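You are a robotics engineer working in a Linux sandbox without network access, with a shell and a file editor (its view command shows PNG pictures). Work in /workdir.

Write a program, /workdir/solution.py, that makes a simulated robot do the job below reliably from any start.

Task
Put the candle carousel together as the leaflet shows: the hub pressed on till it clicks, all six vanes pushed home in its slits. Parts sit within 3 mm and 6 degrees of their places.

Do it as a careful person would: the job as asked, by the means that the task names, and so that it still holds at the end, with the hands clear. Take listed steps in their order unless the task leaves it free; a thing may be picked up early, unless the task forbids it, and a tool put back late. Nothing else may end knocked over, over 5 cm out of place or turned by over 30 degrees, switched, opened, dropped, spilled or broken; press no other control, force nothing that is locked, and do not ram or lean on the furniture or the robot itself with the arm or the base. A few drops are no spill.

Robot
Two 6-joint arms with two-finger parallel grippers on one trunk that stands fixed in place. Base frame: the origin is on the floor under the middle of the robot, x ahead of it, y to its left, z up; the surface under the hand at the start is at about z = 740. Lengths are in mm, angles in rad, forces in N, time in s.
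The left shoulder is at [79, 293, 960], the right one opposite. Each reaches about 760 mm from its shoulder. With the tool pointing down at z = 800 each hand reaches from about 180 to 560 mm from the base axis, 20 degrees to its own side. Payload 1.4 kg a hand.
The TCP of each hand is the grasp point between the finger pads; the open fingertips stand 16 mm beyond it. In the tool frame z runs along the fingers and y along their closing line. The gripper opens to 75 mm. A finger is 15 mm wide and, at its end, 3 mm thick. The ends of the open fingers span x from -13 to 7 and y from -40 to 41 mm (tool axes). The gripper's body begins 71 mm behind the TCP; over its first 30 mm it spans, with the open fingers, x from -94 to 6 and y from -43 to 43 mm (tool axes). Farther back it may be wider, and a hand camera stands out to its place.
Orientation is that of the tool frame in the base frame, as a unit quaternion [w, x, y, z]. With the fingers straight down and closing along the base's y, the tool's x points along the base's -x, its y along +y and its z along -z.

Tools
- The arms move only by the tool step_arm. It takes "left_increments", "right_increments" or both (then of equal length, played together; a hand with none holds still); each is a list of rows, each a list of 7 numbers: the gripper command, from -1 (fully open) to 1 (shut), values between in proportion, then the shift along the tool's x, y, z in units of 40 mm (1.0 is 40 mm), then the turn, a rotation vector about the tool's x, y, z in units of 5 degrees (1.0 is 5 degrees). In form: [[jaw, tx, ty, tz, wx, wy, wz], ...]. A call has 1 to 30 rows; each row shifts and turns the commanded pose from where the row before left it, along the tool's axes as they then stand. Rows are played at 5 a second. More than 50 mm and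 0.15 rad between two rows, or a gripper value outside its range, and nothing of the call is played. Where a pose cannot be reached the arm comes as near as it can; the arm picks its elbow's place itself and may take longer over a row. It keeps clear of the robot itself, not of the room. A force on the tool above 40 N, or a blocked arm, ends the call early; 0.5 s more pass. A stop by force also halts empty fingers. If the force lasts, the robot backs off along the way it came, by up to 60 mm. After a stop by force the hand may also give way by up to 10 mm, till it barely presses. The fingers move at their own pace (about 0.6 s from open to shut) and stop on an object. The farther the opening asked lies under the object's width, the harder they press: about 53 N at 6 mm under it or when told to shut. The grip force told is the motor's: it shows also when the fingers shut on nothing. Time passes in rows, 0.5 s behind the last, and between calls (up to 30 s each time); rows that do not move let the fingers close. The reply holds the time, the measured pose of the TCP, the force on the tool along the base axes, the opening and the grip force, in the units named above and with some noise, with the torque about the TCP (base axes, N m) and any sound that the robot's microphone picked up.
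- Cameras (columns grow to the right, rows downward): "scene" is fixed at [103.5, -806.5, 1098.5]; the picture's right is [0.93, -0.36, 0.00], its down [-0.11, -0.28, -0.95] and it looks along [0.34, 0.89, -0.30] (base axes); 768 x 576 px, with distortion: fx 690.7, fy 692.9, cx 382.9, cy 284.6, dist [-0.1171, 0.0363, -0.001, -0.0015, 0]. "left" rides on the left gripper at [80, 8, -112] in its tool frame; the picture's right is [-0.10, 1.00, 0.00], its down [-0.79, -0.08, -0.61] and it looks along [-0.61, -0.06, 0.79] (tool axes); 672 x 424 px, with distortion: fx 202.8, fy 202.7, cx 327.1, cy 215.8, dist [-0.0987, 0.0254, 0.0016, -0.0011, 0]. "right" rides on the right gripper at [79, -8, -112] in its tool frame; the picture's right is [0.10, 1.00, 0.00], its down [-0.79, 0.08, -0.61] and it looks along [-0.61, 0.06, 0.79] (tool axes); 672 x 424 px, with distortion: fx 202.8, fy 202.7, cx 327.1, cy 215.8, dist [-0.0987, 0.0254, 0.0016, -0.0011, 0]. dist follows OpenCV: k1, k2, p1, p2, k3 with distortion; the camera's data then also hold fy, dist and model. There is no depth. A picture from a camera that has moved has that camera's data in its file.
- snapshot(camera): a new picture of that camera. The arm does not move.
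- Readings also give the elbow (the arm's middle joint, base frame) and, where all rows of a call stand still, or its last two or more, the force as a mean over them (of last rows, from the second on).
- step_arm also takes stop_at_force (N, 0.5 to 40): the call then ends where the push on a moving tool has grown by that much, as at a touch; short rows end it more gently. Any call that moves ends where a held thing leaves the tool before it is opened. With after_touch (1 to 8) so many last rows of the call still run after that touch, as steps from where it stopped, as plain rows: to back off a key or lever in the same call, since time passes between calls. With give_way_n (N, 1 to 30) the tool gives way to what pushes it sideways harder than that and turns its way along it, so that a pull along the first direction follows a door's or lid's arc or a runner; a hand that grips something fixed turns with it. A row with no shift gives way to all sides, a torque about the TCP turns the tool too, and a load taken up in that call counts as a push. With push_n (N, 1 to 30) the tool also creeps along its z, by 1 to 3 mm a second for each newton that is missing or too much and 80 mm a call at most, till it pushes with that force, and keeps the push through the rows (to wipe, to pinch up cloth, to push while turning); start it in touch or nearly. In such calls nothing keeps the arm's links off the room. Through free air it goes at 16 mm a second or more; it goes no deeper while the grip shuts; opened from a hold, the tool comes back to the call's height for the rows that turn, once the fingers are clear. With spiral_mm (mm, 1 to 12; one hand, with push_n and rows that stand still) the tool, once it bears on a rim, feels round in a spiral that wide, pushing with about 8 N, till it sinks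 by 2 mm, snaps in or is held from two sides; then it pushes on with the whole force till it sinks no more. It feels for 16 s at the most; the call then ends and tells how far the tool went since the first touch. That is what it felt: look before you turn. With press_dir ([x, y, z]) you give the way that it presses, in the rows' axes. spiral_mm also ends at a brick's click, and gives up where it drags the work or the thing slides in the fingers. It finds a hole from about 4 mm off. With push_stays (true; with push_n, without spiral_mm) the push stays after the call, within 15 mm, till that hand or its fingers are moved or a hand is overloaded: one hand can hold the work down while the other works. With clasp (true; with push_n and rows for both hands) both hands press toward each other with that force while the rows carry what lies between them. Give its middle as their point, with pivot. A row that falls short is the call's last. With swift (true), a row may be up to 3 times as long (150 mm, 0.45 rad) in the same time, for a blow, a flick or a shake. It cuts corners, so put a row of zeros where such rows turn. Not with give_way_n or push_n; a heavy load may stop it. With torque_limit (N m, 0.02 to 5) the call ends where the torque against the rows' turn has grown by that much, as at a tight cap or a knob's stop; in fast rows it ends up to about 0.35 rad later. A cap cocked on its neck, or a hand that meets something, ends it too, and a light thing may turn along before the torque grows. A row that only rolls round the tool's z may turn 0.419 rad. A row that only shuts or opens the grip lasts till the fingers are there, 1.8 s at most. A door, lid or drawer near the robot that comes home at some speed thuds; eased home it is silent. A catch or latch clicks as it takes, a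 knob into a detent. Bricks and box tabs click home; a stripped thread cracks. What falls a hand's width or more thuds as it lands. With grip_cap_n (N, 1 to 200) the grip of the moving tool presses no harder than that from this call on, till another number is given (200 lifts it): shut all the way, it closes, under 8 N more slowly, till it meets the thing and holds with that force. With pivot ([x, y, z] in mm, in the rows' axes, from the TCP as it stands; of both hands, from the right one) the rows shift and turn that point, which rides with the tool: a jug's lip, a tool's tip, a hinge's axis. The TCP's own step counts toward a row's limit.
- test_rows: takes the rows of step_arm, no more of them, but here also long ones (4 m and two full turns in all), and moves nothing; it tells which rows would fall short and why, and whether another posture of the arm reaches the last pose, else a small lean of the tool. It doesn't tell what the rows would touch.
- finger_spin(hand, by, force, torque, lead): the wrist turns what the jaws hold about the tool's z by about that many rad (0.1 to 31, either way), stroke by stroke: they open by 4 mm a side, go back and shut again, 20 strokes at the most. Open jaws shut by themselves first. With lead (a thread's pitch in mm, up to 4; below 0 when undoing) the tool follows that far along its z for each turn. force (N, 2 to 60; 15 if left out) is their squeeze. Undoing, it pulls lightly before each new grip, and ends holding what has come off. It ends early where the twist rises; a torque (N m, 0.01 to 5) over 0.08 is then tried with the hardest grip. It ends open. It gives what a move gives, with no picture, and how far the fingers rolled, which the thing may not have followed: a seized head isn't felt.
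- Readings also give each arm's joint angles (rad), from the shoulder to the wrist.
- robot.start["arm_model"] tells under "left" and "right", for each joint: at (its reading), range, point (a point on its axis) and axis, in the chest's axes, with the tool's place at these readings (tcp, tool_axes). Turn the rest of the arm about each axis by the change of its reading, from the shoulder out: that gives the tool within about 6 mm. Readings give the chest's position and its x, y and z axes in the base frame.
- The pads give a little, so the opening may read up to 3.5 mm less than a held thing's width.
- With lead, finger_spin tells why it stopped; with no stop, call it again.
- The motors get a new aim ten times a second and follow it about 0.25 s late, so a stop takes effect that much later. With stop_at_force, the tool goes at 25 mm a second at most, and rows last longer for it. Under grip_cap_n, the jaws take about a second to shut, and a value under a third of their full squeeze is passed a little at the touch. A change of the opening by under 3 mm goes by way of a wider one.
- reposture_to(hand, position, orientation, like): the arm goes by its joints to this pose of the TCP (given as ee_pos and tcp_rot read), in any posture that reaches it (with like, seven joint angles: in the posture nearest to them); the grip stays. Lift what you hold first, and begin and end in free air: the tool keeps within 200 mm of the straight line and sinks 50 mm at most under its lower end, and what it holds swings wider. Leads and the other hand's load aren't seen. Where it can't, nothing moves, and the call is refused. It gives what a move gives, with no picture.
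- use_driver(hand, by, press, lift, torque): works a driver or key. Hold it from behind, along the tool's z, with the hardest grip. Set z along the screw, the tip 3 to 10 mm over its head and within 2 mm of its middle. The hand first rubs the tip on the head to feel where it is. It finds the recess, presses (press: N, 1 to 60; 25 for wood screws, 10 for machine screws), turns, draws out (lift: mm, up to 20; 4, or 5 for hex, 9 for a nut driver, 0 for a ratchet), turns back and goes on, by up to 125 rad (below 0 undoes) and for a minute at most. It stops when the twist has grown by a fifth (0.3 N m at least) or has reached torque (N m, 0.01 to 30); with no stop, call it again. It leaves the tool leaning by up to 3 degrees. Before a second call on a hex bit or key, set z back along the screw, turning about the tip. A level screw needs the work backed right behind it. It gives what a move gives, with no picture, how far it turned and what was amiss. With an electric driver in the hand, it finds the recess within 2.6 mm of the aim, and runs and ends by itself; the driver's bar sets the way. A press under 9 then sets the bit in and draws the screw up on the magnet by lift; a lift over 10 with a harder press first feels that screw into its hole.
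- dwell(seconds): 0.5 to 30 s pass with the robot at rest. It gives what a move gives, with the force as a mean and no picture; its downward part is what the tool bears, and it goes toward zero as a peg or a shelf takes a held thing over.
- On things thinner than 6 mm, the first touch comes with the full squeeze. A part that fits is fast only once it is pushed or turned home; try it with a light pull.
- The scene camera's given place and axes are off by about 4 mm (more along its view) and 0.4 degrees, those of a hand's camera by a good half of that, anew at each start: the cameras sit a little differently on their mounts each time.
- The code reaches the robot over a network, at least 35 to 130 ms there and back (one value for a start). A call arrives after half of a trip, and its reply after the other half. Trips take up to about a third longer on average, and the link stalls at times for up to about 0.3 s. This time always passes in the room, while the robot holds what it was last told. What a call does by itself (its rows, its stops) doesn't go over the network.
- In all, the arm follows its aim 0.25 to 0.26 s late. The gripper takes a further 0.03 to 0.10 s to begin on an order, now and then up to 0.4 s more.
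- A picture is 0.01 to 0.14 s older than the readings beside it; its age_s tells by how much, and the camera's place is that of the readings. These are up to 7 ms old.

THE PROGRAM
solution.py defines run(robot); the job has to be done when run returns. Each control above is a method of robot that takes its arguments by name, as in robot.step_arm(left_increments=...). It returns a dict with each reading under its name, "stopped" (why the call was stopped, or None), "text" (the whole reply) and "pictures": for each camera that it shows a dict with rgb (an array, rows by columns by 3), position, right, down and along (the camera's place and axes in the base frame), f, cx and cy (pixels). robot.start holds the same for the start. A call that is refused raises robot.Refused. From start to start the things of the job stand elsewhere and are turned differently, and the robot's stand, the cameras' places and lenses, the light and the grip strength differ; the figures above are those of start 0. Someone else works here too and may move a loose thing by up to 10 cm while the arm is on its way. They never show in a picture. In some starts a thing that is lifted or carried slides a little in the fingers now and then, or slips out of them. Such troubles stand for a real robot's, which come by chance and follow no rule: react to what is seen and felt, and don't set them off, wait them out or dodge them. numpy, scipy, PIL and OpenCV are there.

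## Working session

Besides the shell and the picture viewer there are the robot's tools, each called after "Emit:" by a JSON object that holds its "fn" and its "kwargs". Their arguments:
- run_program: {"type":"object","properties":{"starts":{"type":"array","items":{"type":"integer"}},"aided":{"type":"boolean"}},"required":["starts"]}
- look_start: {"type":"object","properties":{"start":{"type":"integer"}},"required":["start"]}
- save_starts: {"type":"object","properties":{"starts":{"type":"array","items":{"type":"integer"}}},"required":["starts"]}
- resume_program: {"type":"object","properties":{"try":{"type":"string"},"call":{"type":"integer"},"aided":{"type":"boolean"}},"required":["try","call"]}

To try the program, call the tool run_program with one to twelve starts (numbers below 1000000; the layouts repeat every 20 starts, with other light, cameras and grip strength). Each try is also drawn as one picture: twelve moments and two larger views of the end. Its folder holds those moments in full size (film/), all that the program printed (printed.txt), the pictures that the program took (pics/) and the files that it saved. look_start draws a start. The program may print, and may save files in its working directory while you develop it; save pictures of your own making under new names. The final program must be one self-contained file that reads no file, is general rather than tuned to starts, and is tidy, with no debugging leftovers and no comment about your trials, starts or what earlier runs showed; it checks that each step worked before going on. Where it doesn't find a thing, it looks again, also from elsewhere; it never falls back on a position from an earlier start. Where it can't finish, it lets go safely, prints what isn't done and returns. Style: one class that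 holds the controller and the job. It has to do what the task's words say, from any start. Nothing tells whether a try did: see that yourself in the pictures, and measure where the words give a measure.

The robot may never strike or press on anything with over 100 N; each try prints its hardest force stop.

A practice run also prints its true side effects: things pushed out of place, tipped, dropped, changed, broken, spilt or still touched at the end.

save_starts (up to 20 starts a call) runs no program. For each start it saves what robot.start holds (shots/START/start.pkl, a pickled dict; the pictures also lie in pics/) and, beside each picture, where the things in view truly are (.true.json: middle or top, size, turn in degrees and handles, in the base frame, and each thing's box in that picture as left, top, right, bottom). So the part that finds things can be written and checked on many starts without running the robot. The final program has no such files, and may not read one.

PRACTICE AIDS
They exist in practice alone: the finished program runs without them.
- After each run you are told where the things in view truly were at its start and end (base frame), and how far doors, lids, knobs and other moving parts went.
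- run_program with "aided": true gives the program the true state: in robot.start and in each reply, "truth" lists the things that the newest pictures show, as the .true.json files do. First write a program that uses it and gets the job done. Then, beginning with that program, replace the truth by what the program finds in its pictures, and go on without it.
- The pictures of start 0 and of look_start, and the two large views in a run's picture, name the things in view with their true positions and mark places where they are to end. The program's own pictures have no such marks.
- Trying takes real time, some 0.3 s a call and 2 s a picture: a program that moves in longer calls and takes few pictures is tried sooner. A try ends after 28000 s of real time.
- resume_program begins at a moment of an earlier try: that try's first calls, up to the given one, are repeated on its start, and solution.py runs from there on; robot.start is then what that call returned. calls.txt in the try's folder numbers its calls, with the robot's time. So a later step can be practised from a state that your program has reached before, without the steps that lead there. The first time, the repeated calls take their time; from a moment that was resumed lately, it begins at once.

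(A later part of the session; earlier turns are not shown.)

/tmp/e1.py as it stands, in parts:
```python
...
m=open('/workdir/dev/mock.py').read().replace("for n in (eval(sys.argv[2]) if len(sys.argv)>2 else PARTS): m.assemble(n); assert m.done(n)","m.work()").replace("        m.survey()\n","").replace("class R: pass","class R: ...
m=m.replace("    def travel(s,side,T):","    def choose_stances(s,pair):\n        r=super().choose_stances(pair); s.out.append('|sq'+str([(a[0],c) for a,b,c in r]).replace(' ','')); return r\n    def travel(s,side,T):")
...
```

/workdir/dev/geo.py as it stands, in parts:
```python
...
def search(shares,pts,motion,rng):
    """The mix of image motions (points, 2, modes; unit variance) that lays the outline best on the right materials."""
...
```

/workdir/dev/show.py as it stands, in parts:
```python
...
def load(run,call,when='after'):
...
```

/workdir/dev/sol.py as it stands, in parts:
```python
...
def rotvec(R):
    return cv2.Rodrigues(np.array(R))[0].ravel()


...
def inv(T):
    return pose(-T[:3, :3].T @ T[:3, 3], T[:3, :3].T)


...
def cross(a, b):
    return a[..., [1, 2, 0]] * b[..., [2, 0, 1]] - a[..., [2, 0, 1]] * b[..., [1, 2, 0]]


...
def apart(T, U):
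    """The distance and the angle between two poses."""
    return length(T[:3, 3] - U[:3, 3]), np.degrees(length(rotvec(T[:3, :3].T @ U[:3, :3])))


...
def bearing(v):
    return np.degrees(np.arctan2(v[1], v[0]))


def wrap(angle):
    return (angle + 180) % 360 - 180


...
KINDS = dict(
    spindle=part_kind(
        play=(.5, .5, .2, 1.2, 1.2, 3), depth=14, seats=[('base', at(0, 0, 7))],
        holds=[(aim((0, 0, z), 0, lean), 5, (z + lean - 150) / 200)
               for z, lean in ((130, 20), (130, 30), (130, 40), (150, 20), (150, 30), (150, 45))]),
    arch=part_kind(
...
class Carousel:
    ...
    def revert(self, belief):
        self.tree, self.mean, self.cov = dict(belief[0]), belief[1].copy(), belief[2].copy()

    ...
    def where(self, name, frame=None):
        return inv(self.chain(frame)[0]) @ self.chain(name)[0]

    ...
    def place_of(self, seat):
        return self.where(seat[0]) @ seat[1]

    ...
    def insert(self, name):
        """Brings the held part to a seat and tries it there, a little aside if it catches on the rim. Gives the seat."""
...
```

```bash
cd /workdir; python3 - <<'E'
import pickle,glob,sys,re,numpy as np
sys.path.insert(0,'dev')
for s in range(100,112):
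    marks={int(m.group(1)):m.group(2) for m in re.finditer(r'\[(\d+) t\d+\] ===== (\w+ ?\w*)',open(f'runs/016_start{s}/log.txt').read())}
    first=min(k for k,v in marks.items() if v.startswith('squeeze')); out=[]
    for k,v in marks.items():
        f=f'runs/016_start{s}/lk_{k:04d}.pkl'
        if k>=first and glob.glob(f):
            d=pickle.load(open(f,'rb')); T={t['name'].split()[-1]:t for t in d['truth']}
            if 'hub' in T and 'base' in T:
                a=np.radians(T['base']['yaw']); e=np.subtract(T['hub']['centre'],T['base']['centre'])[:2]@[[np.cos(a),-np.sin(a)],[np.sin(a),np.cos(a)]]
                out.append(f"{e[1]:.0f} {v[:2]}{v[-2:] if 'fin' in v[3:] else ''}")
    print(s,' '.join(out))
E
```

```text
100 -1 sq 0 sq -0 sq -0 sq -0 sq 0 sq 0 sq 0 sq 0 sq -1 pial -7 plal -6 fial -5 in
101 -0 sq -1 sq 1 sq 0 sq 1 sq 1 sq 5 sq 7 pial -9 plal -8 fial -1 in -1 sq -1 sq 0 sq 0 in 7 re 7 in 7 re 7 in 7 re 7 in 7 re 7 in 7 re
102 1 sq 0 sq
103 0 sq 0 sq -1 sq -1 sq -1 sq -1 sq -1 sq -1 sq -1 pial 0 plal -0 fial -1 in
104 1 sq 1 sq 1 re 1 sq 1 re 1 sq 1 re 1 sq 2 sq 4 sq 2 sq 6 sq 7 sq 8 sq 8 sq 8 re 8 sq 8 re 8 sq 8 re 8 pial 8 plal 9 fial 1 in
105 -1 sq 1 sq 1 sq 1 pial 7 plal 8 fial 7 in
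106 1 sq 0 sq 0 sq -1 sq -1 sq -1 pial -8 plal -7 fial 0 in
107 -0 sq -1 sq 0 sq 0 sq -8 sq -8 sq -8 sq -8 sq -8 sq -8 pial -9 plal -8 fial 0 in
108 -1 sq 0 sq 0 sq -1 sq 0 sq -1 sq -1 sq 1 sq -1 pial -8 plal -7 fial -1 in -1 sq -1 in 0 sq 1 sq 0 in 9 re 9 in 9 sq 8 sq 8 sq 9 sq 9 sq 8 sq 8 sq 7 in
109 -0 sq -0 sq 1 sq 1 sq 1 sq 1 sq 1 sq 1 pial 0 plal 1 fial 0 in
110 0 sq 0 sq -1 sq -0 sq 0 sq 0 sq 0 pial -0 plal -0 fial -0 in
111 1 sq 0 sq 0 sq 0 sq -1 sq -8 re 0 sq 3 sq 6 sq 6 re 0 sq 0 re 0 sq 0 re 0 pial 0 plal -1 fial 0 in 0 re 0 in 0 re 0 in 0 re 0 in 0 re 0 in 0 re 0 in 0 re
```

```bash
cd /workdir; cat > /tmp/ja.py <<'E'
import sys,pickle,glob,re; sys.path.insert(0,'/workdir/dev'); sys.path.insert(0,'/tmp')
from sol import *; import show
np.set_printoptions(precision=1,suppress=True,linewidth=200,floatmode='fixed',sign=' ')
def six(T): return np.r_[T[:3, 3], np.degrees(rotvec(T[:3, :3]))]
rows=[]
for run in sorted(glob.glob('runs/016_*')):
    c=show.ck(sorted(glob.glob(f'{run}/ck_*.pkl'))[0]); L=open(f'{run}/log.txt').read().split('\n'); cur=None
    def get(k):
        d=pickle.load(open(f'{run}/lk_{k:04d}.pkl','rb')); c.revert(d['after']); c.arms=d['arms']; return d
    for i,l in enumerate(L):
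        m=re.search(r'===== (\w+) ?(\w+ ?\d?)',l)
        if m: cur=m.group(2) if m.group(1)=='place' and 'vane' in l else None
        if cur and '  push' in l and 'look' in L[i+2]:
            k=int(L[i+2].split()[0][1:]); k0=int(L[i-2].split()[0][1:])
            get(k0); seat=min(KINDS['vane'].seats,key=lambda s:apart(c.place_of(s),c.where(cur))[0]); H0=c.place_of(seat); hub0=c.where('hub','base'); b0=c.where('base')
            a=np.degrees(np.arctan2(*(inv(b0)@H0)[1::-1,2]))
            d=get(k); rel=six(inv(c.place_of(seat))@c.where(cur)); mv=(b0@c.where('hub','base'))[:3,3]-(b0@hub0)[:3,3]
            out=H0[:3,2]; side=cross(np.array([0,0,1.]),out)
            V=[(int(a_),float(b)) for a_,b in re.findall(r'\](-?\d+)/\d+r([\d.]+)',l)]; r=min(V,key=lambda v:abs(v[0]+108))[1]-52.5
            rows.append((r,run[-3:],cur[-1],k,rel,hub0[:2,3],np.array([mv@out,mv@side]),wrap(bearing(c.where('hub','base')[:3,0])-bearing(hub0[:3,0])),a))
for r in sorted(rows,key=lambda r:-r[0]):
    if r[0]>6.4 or int(r[3])%4==0: print(f'{r[0]:4.1f}',r[1],r[2],r[3],r[4],'hub0',r[5],'mv',r[6],f'spin {r[7]:.1f} dir {r[8]:.0f}')
E
python3 /tmp/ja.py
```

```text
14.0 106 3 414 [ 6.2  1.4 13.1 -0.7  1.3 -1.1] hub0 [-0.6  7.8] mv [-5.5 -2.9] spin -1.5 dir -25
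14.0 108 1 347 [ 4.9  2.4 12.9  3.5  0.3 -1.4] hub0 [ 0.7  0.3] mv [-7.3 -4.4] spin 3.1 dir -128
13.7 109 4 397 [ 1.4 -0.2 12.6  1.2  2.8  0.8] hub0 [-1.3  7.0] mv [-8.6  0.8] spin -0.3 dir -5
13.3 105 2 336 [ 1.5 -1.0 12.1  1.3  1.1  0.5] hub0 [-0.7  0.5] mv [-6.2  1.5] spin -0.1 dir 22
13.1 102 6 542 [-3.8  1.7  8.9 -0.4  2.2  1.1] hub0 [ 0.6 -0.5] mv [-4.6  2.9] spin -1.7 dir 150
13.1 108 1 336 [ 1.1 -0.4 12.0  2.0  1.5 -0.4] hub0 [ 0.4 -0.2] mv [-7.4 -0.6] spin 1.0 dir -130
13.0 107 1 363 [  2.0   2.4  12.7   2.6   0.1   0.3] hub0 [ 0.0  0.5] mv [-6.1  0.2] spin 1.4 dir 0
12.8 105 5 572 [ 3.4  2.8 13.1  3.5 -0.1 -0.3] hub0 [-0.8  0.2] mv [-7.7 -1.4] spin 2.3 dir 23
12.6 105 2 371 [ 0.8  4.6 12.5  3.5  0.4 -0.9] hub0 [-0.6  0.3] mv [-7.0 -3.0] spin 2.7 dir 23
12.6 106 2 360 [ 0.2 -1.3 11.9  0.2  3.8  1.1] hub0 [-0.4 -0.1] mv [-8.4  2.6] spin -2.2 dir -21
12.5 107 6 595 [-2.2  0.1 12.4 -1.2  5.0  0.6] hub0 [-1.1 -4.6] mv [-8.7  1.7] spin -3.8 dir -11
12.4 105 2 389 [ 0.7  2.0 12.1  2.3  0.6 -0.2] hub0 [-0.6  0.6] mv [-5.8  0.1] spin 1.6 dir 26
12.3 102 6 524 [-3.0 -0.2  6.5  0.7  1.4  1.6] hub0 [ 1.6  6.9] mv [-3.5  3.3] spin -0.1 dir 153
12.3 105 5 557 [  1.3   0.9  10.9   0.6   1.6   0.5] hub0 [-1.0 -3.9] mv [-4.6  1.3] spin -0.6 dir 24
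12.1 102 6 486 [-2.8 -1.6 12.8 -1.4  3.8  2.4] hub0 [ 0.5 -0.4] mv [-7.4  6.1] spin -3.7 dir 150
12.1 105 2 350 [ 1.7 -1.0 11.8  2.3  1.0  0.5] hub0 [-0.5  0.3] mv [-7.4  1.2] spin 1.1 dir 22
12.0 102 6 506 [-0.3  2.1 11.0  0.7  2.6 -0.7] hub0 [ 0.2 -7.9] mv [-7.6 -1.3] spin -0.8 dir 148
11.8 105 2 323 [ 0.7 -0.7 11.5  0.1  1.6  0.4] hub0 [-0.4  0.1] mv [-6.5  0.7] spin -1.1 dir 23
11.5 105 5 540 [  1.2   0.5  12.1   1.7   1.2   0.2] hub0 [-0.7 -0.9] mv [-7.0  0.2] spin 0.3 dir 24
11.2 107 5 557 [ 0.0  1.4  9.8  1.7  2.6 -0.6] hub0 [-1.0  5.8] mv [-6.8 -1.2] spin -0.1 dir -13
11.1 107 1 343 [ 0.6  1.6 11.6  2.4  1.2 -0.2] hub0 [-0.5  0.3] mv [-8.0 -0.0] spin 1.0 dir -0
11.1 107 5 538 [  0.6   1.4  11.1   0.3   2.4   0.1] hub0 [-0.6  3.5] mv [-6.5  0.5] spin -1.2 dir -11
10.8 101 2 339 [-0.6  0.6 10.1 -0.3  2.8  0.1] hub0 [-0.8  0.5] mv [-6.1  0.5] spin -1.9 dir -3
10.7 108 1 319 [ 0.3  1.0 10.6  4.3 -0.7 -0.2] hub0 [ 1.2 -0.5] mv [-6.0 -1.9] spin 3.7 dir -135
10.7 110 1 265 [-0.5  0.6  9.8  2.0  1.4  0.1] hub0 [ 0.2  0.0] mv [-5.9  0.1] spin 0.9 dir -180
10.7 111 6 520 [ 1.1 -0.0 10.1  0.4  1.7  0.8] hub0 [ 1.7 -0.1] mv [-6.2  0.8] spin -1.1 dir 164
 9.8 108 1 366 [-0.2  0.7  8.8  0.0  0.4 -0.6] hub0 [ 1.2  7.4] mv [-2.7 -1.1] spin -0.7 dir -125
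 9.7 110 2 305 [-0.3 -0.6  9.4 -6.2  8.8  1.4] hub0 [-0.3 -0.3] mv [-7.2  4.2] spin -9.8 dir 148
 9.2 101 4 417 [ 0.0  0.8  9.2  3.1 -0.8 -0.2] hub0 [-0.9  8.0] mv [-4.2 -0.4] spin 2.9 dir -4
 8.9 104 2 362 [-0.1  0.5  9.1 -2.0  2.6  0.2] hub0 [-0.5  0.6] mv [-4.5  1.0] spin -3.0 dir -16
 8.1 111 4 437 [ 2.1 -0.1  5.1 -0.6  0.2 -0.5] hub0 [ 1.3 -7.5] mv [-0.6  0.0] spin -0.8 dir 168
 7.7 104 4 446 [-0.3  0.6  7.8 -0.6  1.3  0.3] hub0 [-1.1  7.3] mv [-3.0  0.5] spin -0.9 dir -16
 7.5 107 6 612 [-0.1  0.8  7.0  0.3  0.6  1.1] hub0 [-1.1 -0.3] mv [-1.9  2.1] spin -0.3 dir -15
 7.3 100 4 438 [-0.2  0.3  7.1 -0.9  2.4 -1.0] hub0 [ 1.1 -7.5] mv [-3.7 -1.2] spin -1.9 dir 169
 7.0 103 3 365 [-0.7  0.6  6.7  0.6  1.4  1.0] hub0 [-0.2  6.1] mv [-3.4  1.5] spin -0.1 dir -31
 6.7 105 1 280 [ 0.5 -0.2  6.2 -0.9  1.4 -0.2] hub0 [ 0.4 -0.4] mv [-1.7 -1.1] spin -1.7 dir 61
 6.6 101 1 301 [ 0.2 -0.2  6.5  0.1  0.3  0.1] hub0 [-0.5  0.2] mv [-1.0 -0.4] spin 0.0 dir 46
 6.6 107 4 496 [ 0.1  0.3  5.8 -0.8  1.0  0.2] hub0 [-1.6  8.1] mv [-1.9  0.4] spin -1.4 dir -9
 6.6 110 5 441 [-0.3  0.9  6.2 -0.3  0.8  0.2] hub0 [ 1.0 -8.1] mv [-2.4 -1.2] spin -0.9 dir 146
 6.0 109 6 484 [ 0.7  0.8  5.1 -0.0 -0.6  0.5] hub0 [-1.5  0.2] mv [-0.6  0.9] spin -0.0 dir -7
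 5.7 104 5 496 [-0.5 -0.1  5.0 -0.7  0.1  0.2] hub0 [-1.2  4.9] mv [ 0.2 -0.1] spin 0.0 dir -16
 5.7 111 3 404 [ 0.4  0.4  4.0 -3.6  2.4 -0.2] hub0 [ 1.2 -6.8] mv [-0.2 -0.1] spin -4.5 dir 166
 5.1 106 1 320 [ 0.4  0.2  5.8  4.4 -2.3 -0.4] hub0 [-0.3  0.5] mv [-1.7 -1.4] spin 4.9 dir 31
 4.9 102 6 560 [ 0.5  0.6  3.8 -1.2  0.7  0.2] hub0 [ 1.3 -6.7] mv [-1.1  1.0] spin -1.5 dir 146
 4.9 103 5 456 [ 0.3  1.1  4.7 -2.3  1.9  0.1] hub0 [-1.0  8.3] mv [-0.9  0.5] spin -3.3 dir -31
 4.5 105 3 456 [ 0.3  0.1  3.7  0.2  0.3  0.3] hub0 [-0.7  1.1] mv [-0.1  0.7] spin -0.0 dir 23
 4.4 110 6 476 [ 0.9  0.4  3.1 -0.3 -0.2  0.4] hub0 [ 0.8 -0.7] mv [-0.2  0.5] spin -0.1 dir 150
 4.1 100 6 524 [-0.0  0.5  2.9 -2.1  1.3 -0.2] hub0 [ 1.6 -0.2] mv [ 0.4 -0.3] spin -1.9 dir 169
 4.1 102 3 348 [-0.3  0.4  4.0 -0.4  0.4 -0.5] hub0 [-0.0 -8.5] mv [-0.4 -0.8] spin -0.5 dir 151
 4.1 108 6 556 [ 0.4  0.2  3.6 -1.2 -0.0 -0.2] hub0 [ 1.5 -0.2] mv [ 0.6 -0.5] spin -0.6 dir 174
 2.9 106 4 480 [ 0.3  0.2  2.6  1.0 -0.9 -0.2] hub0 [-0.7  8.1] mv [-0.2 -0.2] spin 1.2 dir -23
```

```bash
cd /workdir; ls; wc -l src/*.py dev/*.py
```

```text
dev
pics
runs
shots
solution.py
src
start0
v
   271 src/1_geometry.py
   172 src/2_vision.py
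    72 src/3_kit.py
   289 src/4_state.py
   162 src/5_move.py
   399 src/6_job.py
    76 dev/ba.py
     9 dev/build.py
    40 dev/cal2.py
    45 dev/calib.py
    20 dev/e1.py
    31 dev/e2.py
    22 dev/e3.py
    22 dev/err2.py
    38 dev/errmodel.py
    34 dev/fingers.py
   228 dev/geo.py
   113 dev/hooks.py
    27 dev/kin0.py
    45 dev/mock.py
    15 dev/mont.py
    15 dev/ortho.py
    16 dev/reach.py
     4 dev/resume.py
    37 dev/show.py
    13 dev/show1.py
    22 dev/show2.py
  1365 dev/sol.py
    25 dev/stiff.py
    16 dev/sub.py
    24 dev/t1.py
    10 dev/truthlib.py
    22 dev/vh.py
    13 dev/watchdog.py
    52 dev/x2.py
    46 dev/xlib.py
  3810 total
```

```bash
cd /workdir; cat src/1_geometry.py src/3_kit.py
```

```text
"""Puts the candle carousel together with two arms, guided by the hand cameras.

Every thing, hand and camera is a frame in one tree. A Kalman filter holds the frames' errors
and corrects them by laying the edges of a model of the scene on the edges in each picture.
Lengths are in mm, forces in N, joint angles in rad and all other angles in degrees.
"""
from collections import Counter
from functools import cache
from itertools import product
from types import SimpleNamespace

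import cv2
import numpy as np
from scipy.spatial import ConvexHull


# Poses

def pose(p=(0, 0, 0), R=None):
    T = np.eye(4)
    T[:3, 3] = p
    if R is not None:
        T[:3, :3] = R
    return T


def turn(vector):
    return cv2.Rodrigues(np.array(vector, float))[0]


def rotvec(R):
    return cv2.Rodrigues(np.array(R))[0].ravel()


def rotation(axes):
    """The rotation nearest to three rounded axes."""
    u, _, v = np.linalg.svd(np.transpose(axes))
    return u @ v


def at(x, y, z):
    return pose((x, y, z))


def rx(angle):
    return pose(R=turn([np.radians(angle), 0, 0]))


def ry(angle):
    return pose(R=turn([0, np.radians(angle), 0]))


def rz(angle):
    return pose(R=turn([0, 0, np.radians(angle)]))


def inv(T):
    return pose(-T[:3, :3].T @ T[:3, 3], T[:3, :3].T)


def apply(T, points):
    return np.asarray(points, float) @ T[:3, :3].T + T[:3, 3]


def length(v):
    return np.sqrt(np.square(v).sum(-1))


def cross(a, b):
    return a[..., [1, 2, 0]] * b[..., [2, 0, 1]] - a[..., [2, 0, 1]] * b[..., [1, 2, 0]]


def unit(v):
    return v / np.maximum(length(v), 1e-9)[..., None]


def apart(T, U):
    """The distance and the angle between two poses."""
    return length(T[:3, 3] - U[:3, 3]), np.degrees(length(rotvec(T[:3, :3].T @ U[:3, :3])))


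def between(T, U, share):
    return pose(T[:3, 3] + share * (U[:3, 3] - T[:3, 3]),
                T[:3, :3] @ turn(share * rotvec(T[:3, :3].T @ U[:3, :3])))


def twists(T):
    """As columns, the motions (shift of the origin, turn) along and about a pose's axes."""
    axes = T[:3, :3].T
    return np.block([[axes, 0 * axes], [cross(T[:3, 3], axes), axes]]).T


def aim(point, heading, lean):
    """A tool pose whose fingers point down, leaning toward a heading."""
    return pose(point) @ rz(heading) @ ry(180 - lean)


def bearing(v):
    return np.degrees(np.arctan2(v[1], v[0]))


def wrap(angle):
    return (angle + 180) % 360 - 180


# Arm kinematics

JOINTS = [0, 1, 3, 4, 5, 6]


def arm_links(model, chest):
    axes = unit(np.array(model['axis'])[JOINTS])
    return SimpleNamespace(rest=np.array(model['at'])[JOINTS], limits=np.array(model['range'])[JOINTS],
                           points=np.array(model['point'])[JOINTS] + chest, axes=axes,
                           skew=np.array([cross(np.eye(3), axis) for axis in axes]),
                           tool=pose(np.array(model['tcp']) + chest, rotation(model['tool_axes'])))


def forward(links, q):
    """The tool's pose, and each joint's point and axis."""
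    a = (q - links.rest)[:, None, None]
    turns = np.eye(3) + np.sin(a) * links.skew + (1 - np.cos(a)) * links.skew @ links.skew
    R, t, points, axes = np.eye(3), np.zeros(3), np.empty((6, 3)), np.empty((6, 3))
    for i in range(6):
        points[i], axes[i] = R @ links.points[i] + t, R @ links.axes[i]
        R = R @ turns[i]
        t = points[i] - R @ links.points[i]
    return pose(t, R) @ links.tool, points, axes


def inverse(links, T, seed):
    """The joint angles near a seed that give a tool pose, or None."""
    q = np.array(seed, float)
    for _ in range(20):
        now, points, axes = forward(links, q)
        miss = np.hstack([T[:3, 3] - now[:3, 3], 200 * rotvec(T[:3, :3] @ now[:3, :3].T)])
        if np.abs(miss).max() < .01:
            return q
        J = np.hstack([cross(axes, now[:3, 3] - points), 200 * axes]).T
        step = np.linalg.solve(J.T @ J + 20 * np.eye(6), J.T @ miss)
        q += step * min(1, .4 / np.abs(step).max())
    return None


def slack(links, q):
    """How far a posture is from the joints' ends and from the stretched elbow (rad)."""
    return min((q - links.limits[:, 0]).min(), (links.limits[:, 1] - q).min(), q[2] - .45)


# Shapes: unions of convex solids, each of one material

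TABLE, WOOD, WALNUT, RED, GREEN, WHITE, BRASS, STEEL, HOLE, HAND, OTHER = range(11)
TABLE_TOP = 740
FLAT = at(-39.8, 0, 0) @ ry(90)  # a vane that lies along x with its middle at the origin


def box(x0, x1, y0, y1, z0, z1):
    return np.array([[x, y, z] for x in (x0, x1) for y in (y0, y1) for z in (z0, z1)], float)


def prism(corners, z0, z1):
    return np.array([[x, y, z] for z in (z0, z1) for x, y in corners], float)


def lathe(profile, sides=20):
    angles, swell = np.arange(sides) * 2 * np.pi / sides, 2 / (1 + np.cos(np.pi / sides))
    return np.array([[swell * r * np.cos(a), swell * r * np.sin(a), z] for r, z in profile for a in angles])


def shape(pieces, grain=4):
    """Planes, edges and points on the edges of a list of (corner points, material)."""
    solids, walls, edges, offset = [], [], [], 0
    for k, (points, material) in enumerate(pieces):
        hull, low, high = ConvexHull(points), points.min(0), points.max(0)
        planes, centre, normals = np.unique(hull.equations.round(6), axis=0), (low + high) / 2, hull.equations[:, :3]
        solids.append((planes, centre, length(points - centre).max(), material))
        walls.append(np.r_[planes, np.c_[np.eye(3), -high], np.c_[-np.eye(3), low]])
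        for f, (corners, near) in enumerate(zip(hull.simplices + offset, hull.neighbors)):
            edges += [[corners[i - 1], corners[i - 2], k, *normals[f], *normals[g]]
                      for i, g in enumerate(near) if f < g and normals[f] @ normals[g] < .99999]
        offset += len(points)
    edges, corners = np.array(edges), np.vstack([points for points, _ in pieces])
    starts, ends = corners[edges[:, 0].astype(int)], corners[edges[:, 1].astype(int)]
    skin = np.vstack([np.linspace(a, b, 2 + int(length(a - b) / grain)) for a, b in zip(starts, ends)])
    skin = skin[np.unique((skin / grain).round(), axis=0, return_index=True)[1]]
    centre = (corners.min(0) + corners.max(0)) / 2
    return SimpleNamespace(solids=solids, walls=np.vstack(walls), cuts=np.cumsum([0, *map(len, walls[:-1])]),
                           starts=starts, ends=ends, owner=edges[:, 2], normals=(edges[:, 3:6], edges[:, 6:]), skin=skin,
                           centre=centre, half=corners.max(0) - centre, radius=length(corners - centre).max())


def placed(form, T, frame, berth=0):
    """A shape at a pose, with the middle and half size of the upright box round it and the berth to give it."""
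    return SimpleNamespace(form=form, T=T, frame=frame, berth=berth,
                           box=(apply(T, form.centre), np.abs(T[:3, :3]) @ form.half))


def slit(k):
    """The mouth of a slit in the hub's frame: x points out, y runs along the slit."""
    return rz(60 * k) @ at(24, 0, 12) @ rx(35)


def kit_shapes():
    """The parts and their holders, each with its foot at the origin; a vane's foot is the end of its tab."""
    base = [(lathe([(82, 0), (85, 3.5), (85, 17.5), (84, 19.8), (82, 20.8)], 48), WALNUT), (lathe([(2.6, 20), (2.6, 20.85)], 12), HOLE)]
    arch = [(box(-13.5, 13.5, -9, 9, 127, 148), WOOD), (lathe([(5.5, 126.95), (5.5, 148.05)], 12), HOLE)]
    dots = [(50, 37), (50, 62), (50, 87.2), (44, 111.2), (27.1, 129.5)]
    for s in (-1, 1):
        base.append((box(s * 43.8, s * 56.6, -6.4, 6.4, 20, 20.85), HOLE))
        base += [(lathe([(r, 20.8), (r, top)]) + [0, s * 64.5, 0], material)
                 for r, top, material in ((15.8, 22.9, BRASS), (11.7, 35.2, BRASS), (7.2, 35.25, HOLE))]
        arch += [(box(s * 42.3, s * 58, -5.8, 5.8, 12, 87.4), WOOD), (box(s * 44, s * 56, -5.6, 5.6, 0, 12), WOOD)]
        arch += [(np.array([[s * r * np.cos(a), y, 87.4 + r * np.sin(a)] for r in (42.3, 58) for y in (-5.8, 5.8)
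                            for a in np.radians([13 * k, 13 * k + 13])]), WOOD) for k in range(6)]
        arch += [(apply(at(s * x, 0, z) @ rx(90), lathe([(2.5, -6.1), (2.5, 6.1)], 12)), RED) for x, z in dots]
    spindle = [(lathe([(2.4, 0), (2.4, 176)], 12), STEEL), (lathe([(34, 17.5), (34, 21.9)], 40), WHITE),
               (lathe([(3.5, 78.3), (6.7, 81.5), (6.7, 99.3), (3.5, 102.5)], 16), RED)]
    tiers = [(10.8, 21.9), (6.3, 36.1)], [(8.3, 36.1), (3.5, 49.5)], [(5.5, 49.5), (.3, 62.8)]
    spindle += [(apply(rz(120 * k) @ at(21, 0, 0), lathe(tier, 16)), GREEN) for k in range(3) for tier in tiers]
    hub = [(prism([apply(rz(30 + 60 * k), [27.7, 0, 0])[:2] for k in range(6)], 0, 24), RED),
           (lathe([(3.1, -.05), (3.1, 24.05)], 12), HOLE)]
    hub += [(apply(slit(k) @ at(0, -.25, -.35), box(-1, .05, -6.6, 6.6, -3.7, 3.7)), HOLE) for k in range(6)]
    blade = [(-24.7, 4.8), (26, 16), (35.5, 14.5), (41.3, 7.7)]
    vane = box(-39.8, -24.7, -4.8, 4.8, -2, 2), prism(blade + [(43.2, 0)] + [(x, -y) for x, y in blade], -2, 2)
    return dict(
        base=base, arch=arch, spindle=spindle, hub=hub, vane=[(apply(inv(FLAT), points), WOOD) for points in vane],
        sweep=[(lathe([(96, 0), (96, 24)]), OTHER)],
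        candle=[(lathe([(7, 0), (7, 56.5), (1.9, 64.5)]), WHITE)],
        finial=[(lathe([(5.7, 8), (8, 11.9), (8.3, 20.2), (5.8, 27.3), (.9, 38)]), GREEN)],
        block=[(box(-85, 85, -120, 120, 0, 22), WOOD)],
        rest=[(box(-110, 110, -95, 95, 0, 7.8), WALNUT)]
        + [(box(x - 3.7, x + 3.7, -90, 90, 7.8, 20), WOOD) for x in (-82.4, -26.2, 26.2, 82.4)])


def robot_shapes():
    """Fingers and palm in the tool's frame, the limbs along z from their upper joint."""
    tip = [(6.3, 15.8, 0, 3), (-6.1, 15.8, 0, 3)]
    middle = [(5, -5.2, 0, 6.7), (-24.9, -5.2, .6, 6.7)]
    root = [(6.8, -55.8, 3.2, 25.4), (-48.8, -31.5, 2.4, 12), (-48.8, -55.8, 4.2, 20)]
    finger = [np.array([[x, y, z] for x, z, *ys in rows for y in ys]) for rows in (tip + middle, middle + root)]
    finger += [np.array([[x, y, z] for y in (6, 14) for x, z in [(-48, -32), (-94, -56), (-94, -62), (-48, -62)]]),
               box(-48, 7, 0, 24, -68, -56)]
    palm = [box(-94, 7, -43, 43, -90, -66), lathe([(30, -200), (30, -90)], 12) + [-44, 0, 0],
            box(-96, -70, -20, 20, -200, -90)]
    pieces = dict(finger=finger, thumb=[points * [1, -1, 1] for points in finger], palm=palm,
                  lens=[box(-20, 75, -12, 12, -126, -114), box(72, 101, -20, 20, -135, -105)],
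                  wrist=[lathe([(42, -35), (42, 100)], 8)], forearm=[lathe([(40, -35), (36, 270)], 8)],
                  upper=[lathe([(45, -40), (45, 300)], 8)])
    return {kind: [(points, HAND) for points in group] for kind, group in pieces.items()}


def room_shapes():
    """What the hands keep off, in the base frame: the table, the robot's stand, the room for the leaflet."""
    leaflet = [[x, y, z] for y in (-300, 400) for x, z in [(625, 740), (765, 1010), (900, 1010), (900, 740)]]
    return dict(table=[(box(180, 900, -800, 800, 700, TABLE_TOP), TABLE)],
                stand=[(box(-200, 172, -460, 460, 700, 862), OTHER)], leaflet=[(np.array(leaflet, float), OTHER)])


def gap(ones, others, limit):
    """The least distance between two lists of placed shapes, less the others' berth, if it is under the limit."""
    a, b = np.array([body.box for body in ones])[:, None], np.array([body.box for body in others])
    bounds = (np.abs(a - b)[..., 0, :] - (a + b)[..., 1, :]).max(-1) - [body.berth for body in others]
    for i, j in sorted(zip(*np.nonzero(bounds < limit)), key=lambda pair: bounds[pair]):
        for one, two in ((ones[i], others[j]), (others[j], ones[i])) if bounds[i, j] < limit else ():
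            form, points, berth = one.form, apply(inv(one.T) @ two.T, two.form.skin), others[j].berth
            points = points[(np.abs(points - form.centre) < form.half + limit + berth).all(1)]
            heights = form.walls[:, :3] @ points.T + form.walls[:, 3:] - berth
            limit = np.maximum.reduceat(heights, form.cuts).min(initial=limit)
    return limit


# The kit

SIDES = ('left', 'right')
OPPOSITE = dict(left='right', right='left')
HOLDERS = ('base', 'block', 'rest')
VANES = [f'vane {k + 1}' for k in range(6)]
PARTS = ['spindle', 'arch', 'candle 1', 'candle 2', 'hub', *VANES, 'finial']
FRAMES = [*HOLDERS, *PARTS] + [side + piece for side in SIDES for piece in (' shift', ' joints', '', ' camera')]
SPAN = {name: slice(6 * i, 6 * i + 6) for i, name in enumerate(FRAMES)}
UNITS = np.repeat([1, np.pi / 180], 3)

WANDER = np.array([1.5, 1.5, 1.5, .3, .3, .3])           # the tool's error that joint offsets don't explain
SLIDING = np.array([2, .3, 2, .5, 2, .5])                # how a part may shift in the fingers, in the tool's axes
STIFFNESS = np.array([300, 400, 300, 15, 17, 10]) * 1e3  # of the joints, N mm per rad
MATCH = .46                                              # the share of its edges that shows a thing to be there
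PARKING = dict(left=aim((270, 340, 1030), 0, 15), right=aim((270, -340, 1030), 0, 15))

# Where each part lies in its holder.
HOMES = {'spindle': ('block', -40, 15, 6), 'arch': ('block', 0, 95, 10), 'candle 1': ('block', -60, -85, 8),
         'candle 2': ('block', -3, -85, 8), 'hub': ('block', 50, 0, 22), 'finial': ('block', 55, -85, 14),
         **{name: ('rest', (-56.4, 51.6)[k // 3], 63.5 * (k % 3 - 1), 22) for k, name in enumerate(VANES)}}


def part_kind(side='left', stored=np.eye(4), play=(.7, .7, .2, 2, 2, 0), turns=24, depth=0, first=0, entry=None,
              force=6, droop=np.eye(4), holds=(), seats=()):
    """How a kind of part is handled.

    side: the hand for it; stored, play: how, and how loosely, it lies in its holder; turns: in how many turns
    about its z it is the same; depth: how far its foot goes into the seat; first: the height of a point that has
    to be threaded before that, and how far out the part is then (entry); force: the hardest push it may need;
    droop: how it sinks in its seat; holds: (tool pose on it, width, cost); seats: (frame, its pose there).
    """
    return SimpleNamespace(side=side, stored=stored, play=play, turns=[rz(360 * k / turns) for k in range(turns)],
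                           depth=depth, first=np.array([0, 0, first]), entry=entry or depth, force=force,
                           droop=droop, holds=holds, seats=seats)


KINDS = dict(
    spindle=part_kind(
        play=(.5, .5, .2, 1.2, 1.2, 3), depth=14, seats=[('base', at(0, 0, 7))],
        holds=[(aim((0, 0, z), 0, lean), 5, (z + lean - 150) / 200)
               for z, lean in ((130, 20), (130, 30), (130, 40), (150, 20), (150, 30), (150, 45))]),
    arch=part_kind(
        play=(.7, .7, .2, 1.5, .5, .7), turns=2, depth=11, first=127, entry=46, force=10,
        seats=[('base', at(0, 0, 10))],
        holds=[(aim((x, 0, z), 90, lean) @ at(0, 0, -9), 16, .4) for x in (-50, 50) for z, lean in ((58, 62), (63, 65), (68, 68))]
        + [(aim((0, 0, 138), 0, lean) @ at(0, 0, -5), 18, 0) for lean in (-20, 0, 20, 40)]
        + [(aim((-x, 0, z), 0, lean) @ at(0, 0, -4), 11.6, .2) for x, z, lean in ((40, 117, 35), (50, 80, 30))]),
    candle=part_kind(
        turns=72, depth=13, seats=[('base', at(0, y, 22)) for y in (-64.5, 64.5)],
        holds=[(aim((0, 0, 46), 0, lean), 14, abs(lean - 40) / 100) for lean in (25, 35, 45, 55)]),
    hub=part_kind(
        play=(2, 2, .2, .2, .2, 3), turns=6, depth=12, force=14, seats=[('spindle', at(0, 0, 164))],
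        holds=[(aim((0, 0, 16), 30, lean) @ at(0, 0, -5), 48, lean / 40) for lean in (10, 15, 20, 25, 30, 40)]),
    vane=part_kind(
        side='right', stored=FLAT, play=(1.5, 2, .1, .2, .2, 2.5), turns=1, depth=12.5, force=4,
        droop=rx(3.5) @ ry(3.2), seats=[('hub', slit(k) @ at(-12.5, 0, 0) @ ry(90)) for k in range(6)],
        holds=[(inv(FLAT) @ rx(roll) @ aim((19, 0, 0), 180, lean) @ at(0, 0, -10), 32, abs(lean) / 60 + abs(roll) / 15)
               for lean in (-10, 0, 10, 20) for roll in (0, 6, 12)]),
    finial=part_kind(
        depth=8, force=4, seats=[('hub', at(0, 0, 16))],
        holds=[(aim((0, 0, 19.5), 0, lean) @ at(0, 0, -10), 16.5, lean / 100) for lean in (15, 25, 35)]))


def kind_of(name):
    return KINDS[name.split()[0]]


class Trouble(Exception):
    """A step has not worked."""
```

```bash
cd /workdir; cat src/2_vision.py; 
```

```text
# Pictures

COLOURS = np.array([[78, 104, 105], [165, 127, 88], [90, 64, 50], [140, 50, 46], [48, 82, 52], [185, 175, 163],
                    [122, 92, 35], [115, 110, 105], [38, 22, 12], [55, 53, 51], [140, 132, 127]], float)
SPREADS = np.array([[.45, .13, .1], [.4, .1, .15], [.45, .17, .17], [.4, .35, .15], [.5, .25, .2], [.35, .07, .1],
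                    [.6, .15, .45], [.6, .1, .12], [.5, .25, .3], [.4, .07, .08], [.9, .3, .25]])


def camera_pose(pic):
    return pose(pic['position'], rotation([pic['right'], pic['down'], pic['along']]))


def project(pic, points):
    """The pixels of points given in the camera's frame."""
    z = np.maximum(points[..., 2], 1e-3)
    x, y = points[..., 0] / z, points[..., 1] / z
    k1, k2, p1, p2, k3 = map(float, pic['dist'])
    r = np.minimum(x * x + y * y, 100)
    gain = 1 + r * (k1 + r * (k2 + r * k3))
    return np.stack([pic['f'] * (x * gain + 2 * p1 * x * y + p2 * (r + 2 * x * x)) + pic['cx'],
                     pic['fy'] * (y * gain + p1 * (r + 2 * y * y) + 2 * p2 * x * y) + pic['cy']], -1)


def in_view(pic, points):
    uv, (height, width) = project(pic, points), pic['rgb'].shape[:2]
    return (points[..., 2] > .45 * length(points)) & (uv > 4).all(-1) & (uv < [width - 5, height - 5]).all(-1)


def cast(bodies, eye, rays):
    """What each unit ray from the eye meets first."""
    n = len(rays)
    hit = SimpleNamespace(depth=np.full(n, 1e5), body=np.full(n, -1), solid=np.full(n, -1),
                          material=np.full(n, OTHER), normal=np.zeros((n, 3)))
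    for i, body in enumerate(bodies):
        origin, local = apply(inv(body.T), eye), rays @ body.T[:3, :3]

        def passing(among, centre, radius):
            to = centre - origin
            return among[to @ to - np.maximum(local[among] @ to, 0) ** 2 < radius ** 2]

        some = passing(np.arange(n), body.form.centre, body.form.radius)
        for k, (planes, centre, radius, material) in enumerate(body.form.solids if len(some) else ()):
            near = passing(some, centre, radius)
            slope = local[near] @ planes[:, :3].T
            t = -(planes[:, :3] @ origin + planes[:, 3]) / np.where(np.abs(slope) < 1e-9, 1e-9, slope)
            enter = np.where(slope <= -1e-9, t, -1e9)
            depth = enter.max(1)
            first = (depth > 0) & (depth < np.where(slope > -1e-9, t, 1e9).min(1)) & (depth < hit.depth[near])
            near = near[first]
            hit.depth[near], hit.body[near], hit.solid[near], hit.material[near] = depth[first], i, k, material
            hit.normal[near] = planes[enter.argmax(1)[first], :3] @ body.T[:3, :3].T
    return hit


def outline(pic, camera, bodies, targets, spacing=2.5):
    """Points on the visible edges of the target bodies, with the materials on either side."""
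    eye, back, rows = camera[:3, 3], inv(camera), [np.zeros((0, 8))]
    for i in targets:
        form, T = bodies[i].form, bodies[i].T
        A, B = apply(T, form.starts), apply(T, form.ends)
        one, two = (((apply(inv(T), eye) - form.starts) * normals).sum(1) > 0 for normals in form.normals)
        sharp = (form.normals[0] * form.normals[1]).sum(1) < .8
        ahead = np.maximum(apply(back, A)[:, 2], apply(back, B)[:, 2]) > 20
        edges = np.flatnonzero(((one != two) | (one & two & sharp)) & ahead)
        marks = np.r_[0, np.cumsum(pic['f'] * length(unit(A[edges] - eye) - unit(B[edges] - eye)) + 1e-6)]
        steps = np.arange(spacing / 2, marks[-1], spacing)
        k = np.searchsorted(marks, steps) - 1
        share, edges = (steps - marks[k]) / (marks[k + 1] - marks[k]), edges[k]
        way = B[edges] - A[edges]
        rows.append(np.c_[np.full(len(edges), i), form.owner[edges], A[edges] + share[:, None] * way, unit(way)])
    rows = np.vstack(rows)
    rows = rows[in_view(pic, apply(back, rows[:, 2:5]))]
    X, way = rows[:, 2:5], rows[:, 5:]
    far = length(X - eye)
    across = unit(cross(way, X - eye)) * (.5 * far / pic['f'])[:, None]
    a, b = (cast(bodies, eye, unit(X + s * across - eye)) for s in (-1, 1))
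    own_a, own_b = ((hit.body == rows[:, 0]) & (hit.solid == rows[:, 1]) for hit in (a, b))
    keep = (own_a | own_b) & (own_a | (a.depth > far - 3)) & (own_b | (b.depth > far - 3))
    keep &= (a.material != b.material) | (np.abs(a.depth - b.depth) > 8) | ((a.normal * b.normal).sum(1) < .8)
    for hit in (a, b):
        hit.material[(hit.material == WALNUT) & (hit.normal[:, 2] > .9) & (eye[2] - X[:, 2] < .45 * far)] = OTHER  # sheen
    uv = project(pic, apply(back, X))
    normal = unit(project(pic, apply(back, X + .1 * way)) - uv)[:, ::-1] * [-1, 1]
    normal *= np.sign(((project(pic, apply(back, X + across)) - uv) * normal).sum(1))[:, None]
    return SimpleNamespace(frame=np.array([body.frame for body in bodies])[rows[keep, 0].astype(int)], X=X[keep],
                           uv=uv[keep], normal=normal[keep], sides=np.c_[a.material, b.material][keep])


def tone(rgb):
    """Brightness and two hue axes on a log scale."""
    r, g, b = np.moveaxis(np.log(rgb + 12.), -1, 0)
    return np.stack([(r + g + b) / 3, r - g, g - b], -1)


def likeness(shade, material):
    """How well tones fit a material, from 0 to 1."""
    return 1 / (1 + (((shade - tone(COLOURS)[material]) / SPREADS[material]) ** 2).sum(-1) / 6) ** 2


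def classify(image):
    """For each material, its share in explaining each pixel's colour."""
    shade = tone(image)
    fit = np.stack([likeness(shade, m) ** 2 / SPREADS[m].prod() for m in range(len(COLOURS))])
    return (fit / fit.sum(0)).astype(np.float32)


def steps_across(image, edge, reach):
    """The likeliest colour steps along each edge point's normal: their offsets (px) and weights."""
    t = np.arange(-reach - 3, reach + 3.1, .5)
    grid = (edge.uv[:, None] + t[None, :, None] * edge.normal[:, None]).astype(np.float32)
    line = cv2.remap(image, grid[..., 0], grid[..., 1], cv2.INTER_CUBIC, borderMode=cv2.BORDER_REPLICATE).clip(0, 255)
    step = line[:, 6:-4] - line[:, 4:-6] + line[:, 7:-3] - line[:, 3:-7]
    grey = step.mean(-1, keepdims=True)
    size = np.sqrt(grey[..., 0] ** 2 + 2 * ((step - grey) ** 2).sum(-1)) / 3
    shade = tone(line)
    before, after, a, b = shade[:, 1:-9], shade[:, 9:-1], edge.sides[:, :1], edge.sides[:, 1:]
    fit, swapped = likeness(before, a) * likeness(after, b), likeness(before, b) * likeness(after, a)
    weight = np.sqrt(fit) * fit / (fit + swapped) * size ** 2 / (size ** 2 + 25)
    left, middle, right = size[:, :-2], size[:, 1:-1], size[:, 2:]
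    weight = np.where((middle >= left) & (middle > right), weight[:, 1:-1], 0)
    offset = np.where(weight > 0, t[6:-6] + .25 * (left - right) / np.minimum(left - 2 * middle + right, -1e-6), 0)
    best = np.argsort(-weight, axis=1)[:, :4]
    return np.take_along_axis(offset, best, 1), np.take_along_axis(weight, best, 1)


def coarse_match(shares, edge, modes, rng):
    """The mix of image motions (points, 2, modes; unit variance) that best parts the right materials."""
    keep = rng.permutation(np.flatnonzero(edge.sides[:, 0] != edge.sides[:, 1]))[:350]
    if len(keep) < 10:
        return np.zeros(modes.shape[2])
    uv, normal, sides, modes = edge.uv[keep], edge.normal[keep], edge.sides[keep], modes[keep]
    extent, (height, width) = np.sqrt((modes ** 2).sum((1, 2)).mean()), shares.shape[1:]
    tries = np.vstack([np.zeros(modes.shape[2]), rng.normal(size=(3000, modes.shape[2]))])
    for scale in (1, .5, .25, .12, .06):
        blur = float(np.clip(.15 * extent * scale, .7, 5))
        soft = np.stack([cv2.GaussianBlur(share, (0, 0), blur) for share in shares])
        moved = uv + np.einsum('nkm,tm->tnk', modes, tries, optimize=True)
        score = -.003 * len(uv) * (tries ** 2).sum(1)
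        for k, sign in enumerate((-1, 1)):
            p = (moved + sign * (1 + blur) * normal + .5).astype(int)
            x, y = p[..., 0].clip(0, width - 1), p[..., 1].clip(0, height - 1)
            score += (soft[sides[:, k], y, x] - soft[sides[:, 1 - k], y, x]).sum(1)
        best = tries[np.argsort(-score)[:20]]
        tries = np.vstack([best, np.repeat(best, 40, 0) + rng.normal(size=(800, best.shape[1])) * scale * .35])
    return best[0]


def scan(pic, camera, shares, probes, materials, rng):
    """The places (x, y, heading) where points of given materials fit a picture best, the best first."""
    weights = 1 / np.sqrt(np.bincount(materials)[materials])
    back, (height, width) = inv(camera).astype(np.float32), shares.shape[1:]
    probes = probes.astype(np.float32)

    def merit(places, soft):
        x, y, heading = places.astype(np.float32).T[..., None]
        c, s = np.cos(np.radians(heading)), np.sin(np.radians(heading))
        world = np.stack([x + c * probes[:, 0] - s * probes[:, 1], y + s * probes[:, 0] + c * probes[:, 1],
                          probes[:, 2] + 0 * x], -1)
        uv = project(pic, world @ back[:3, :3].T + back[:3, 3]) + 1.5
        u, v = uv[..., 0].clip(0, width + 1).astype(int), uv[..., 1].clip(0, height + 1).astype(int)
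        return soft[materials, v, u] @ weights

    places = rng.uniform([220, -520, -180], [680, 560, 180], (30000, 3))
    for blur, count, spread in ((3, 300, 8), (2, 150, 4), (1, 60, 2), (1, 60, 0)):
        soft = [np.pad(cv2.GaussianBlur(share + .2 * shares[HAND], (0, 0), blur), 1, constant_values=.2)
                for share in shares]
        merits = np.concatenate([merit(some, np.stack(soft)) for some in np.array_split(places, 15)])
        best = places[np.argsort(-merits)[:count]]
        places = np.vstack([best, np.repeat(best, 20, 0) + rng.normal(size=(20 * count, 3)) * spread])
    return best
```

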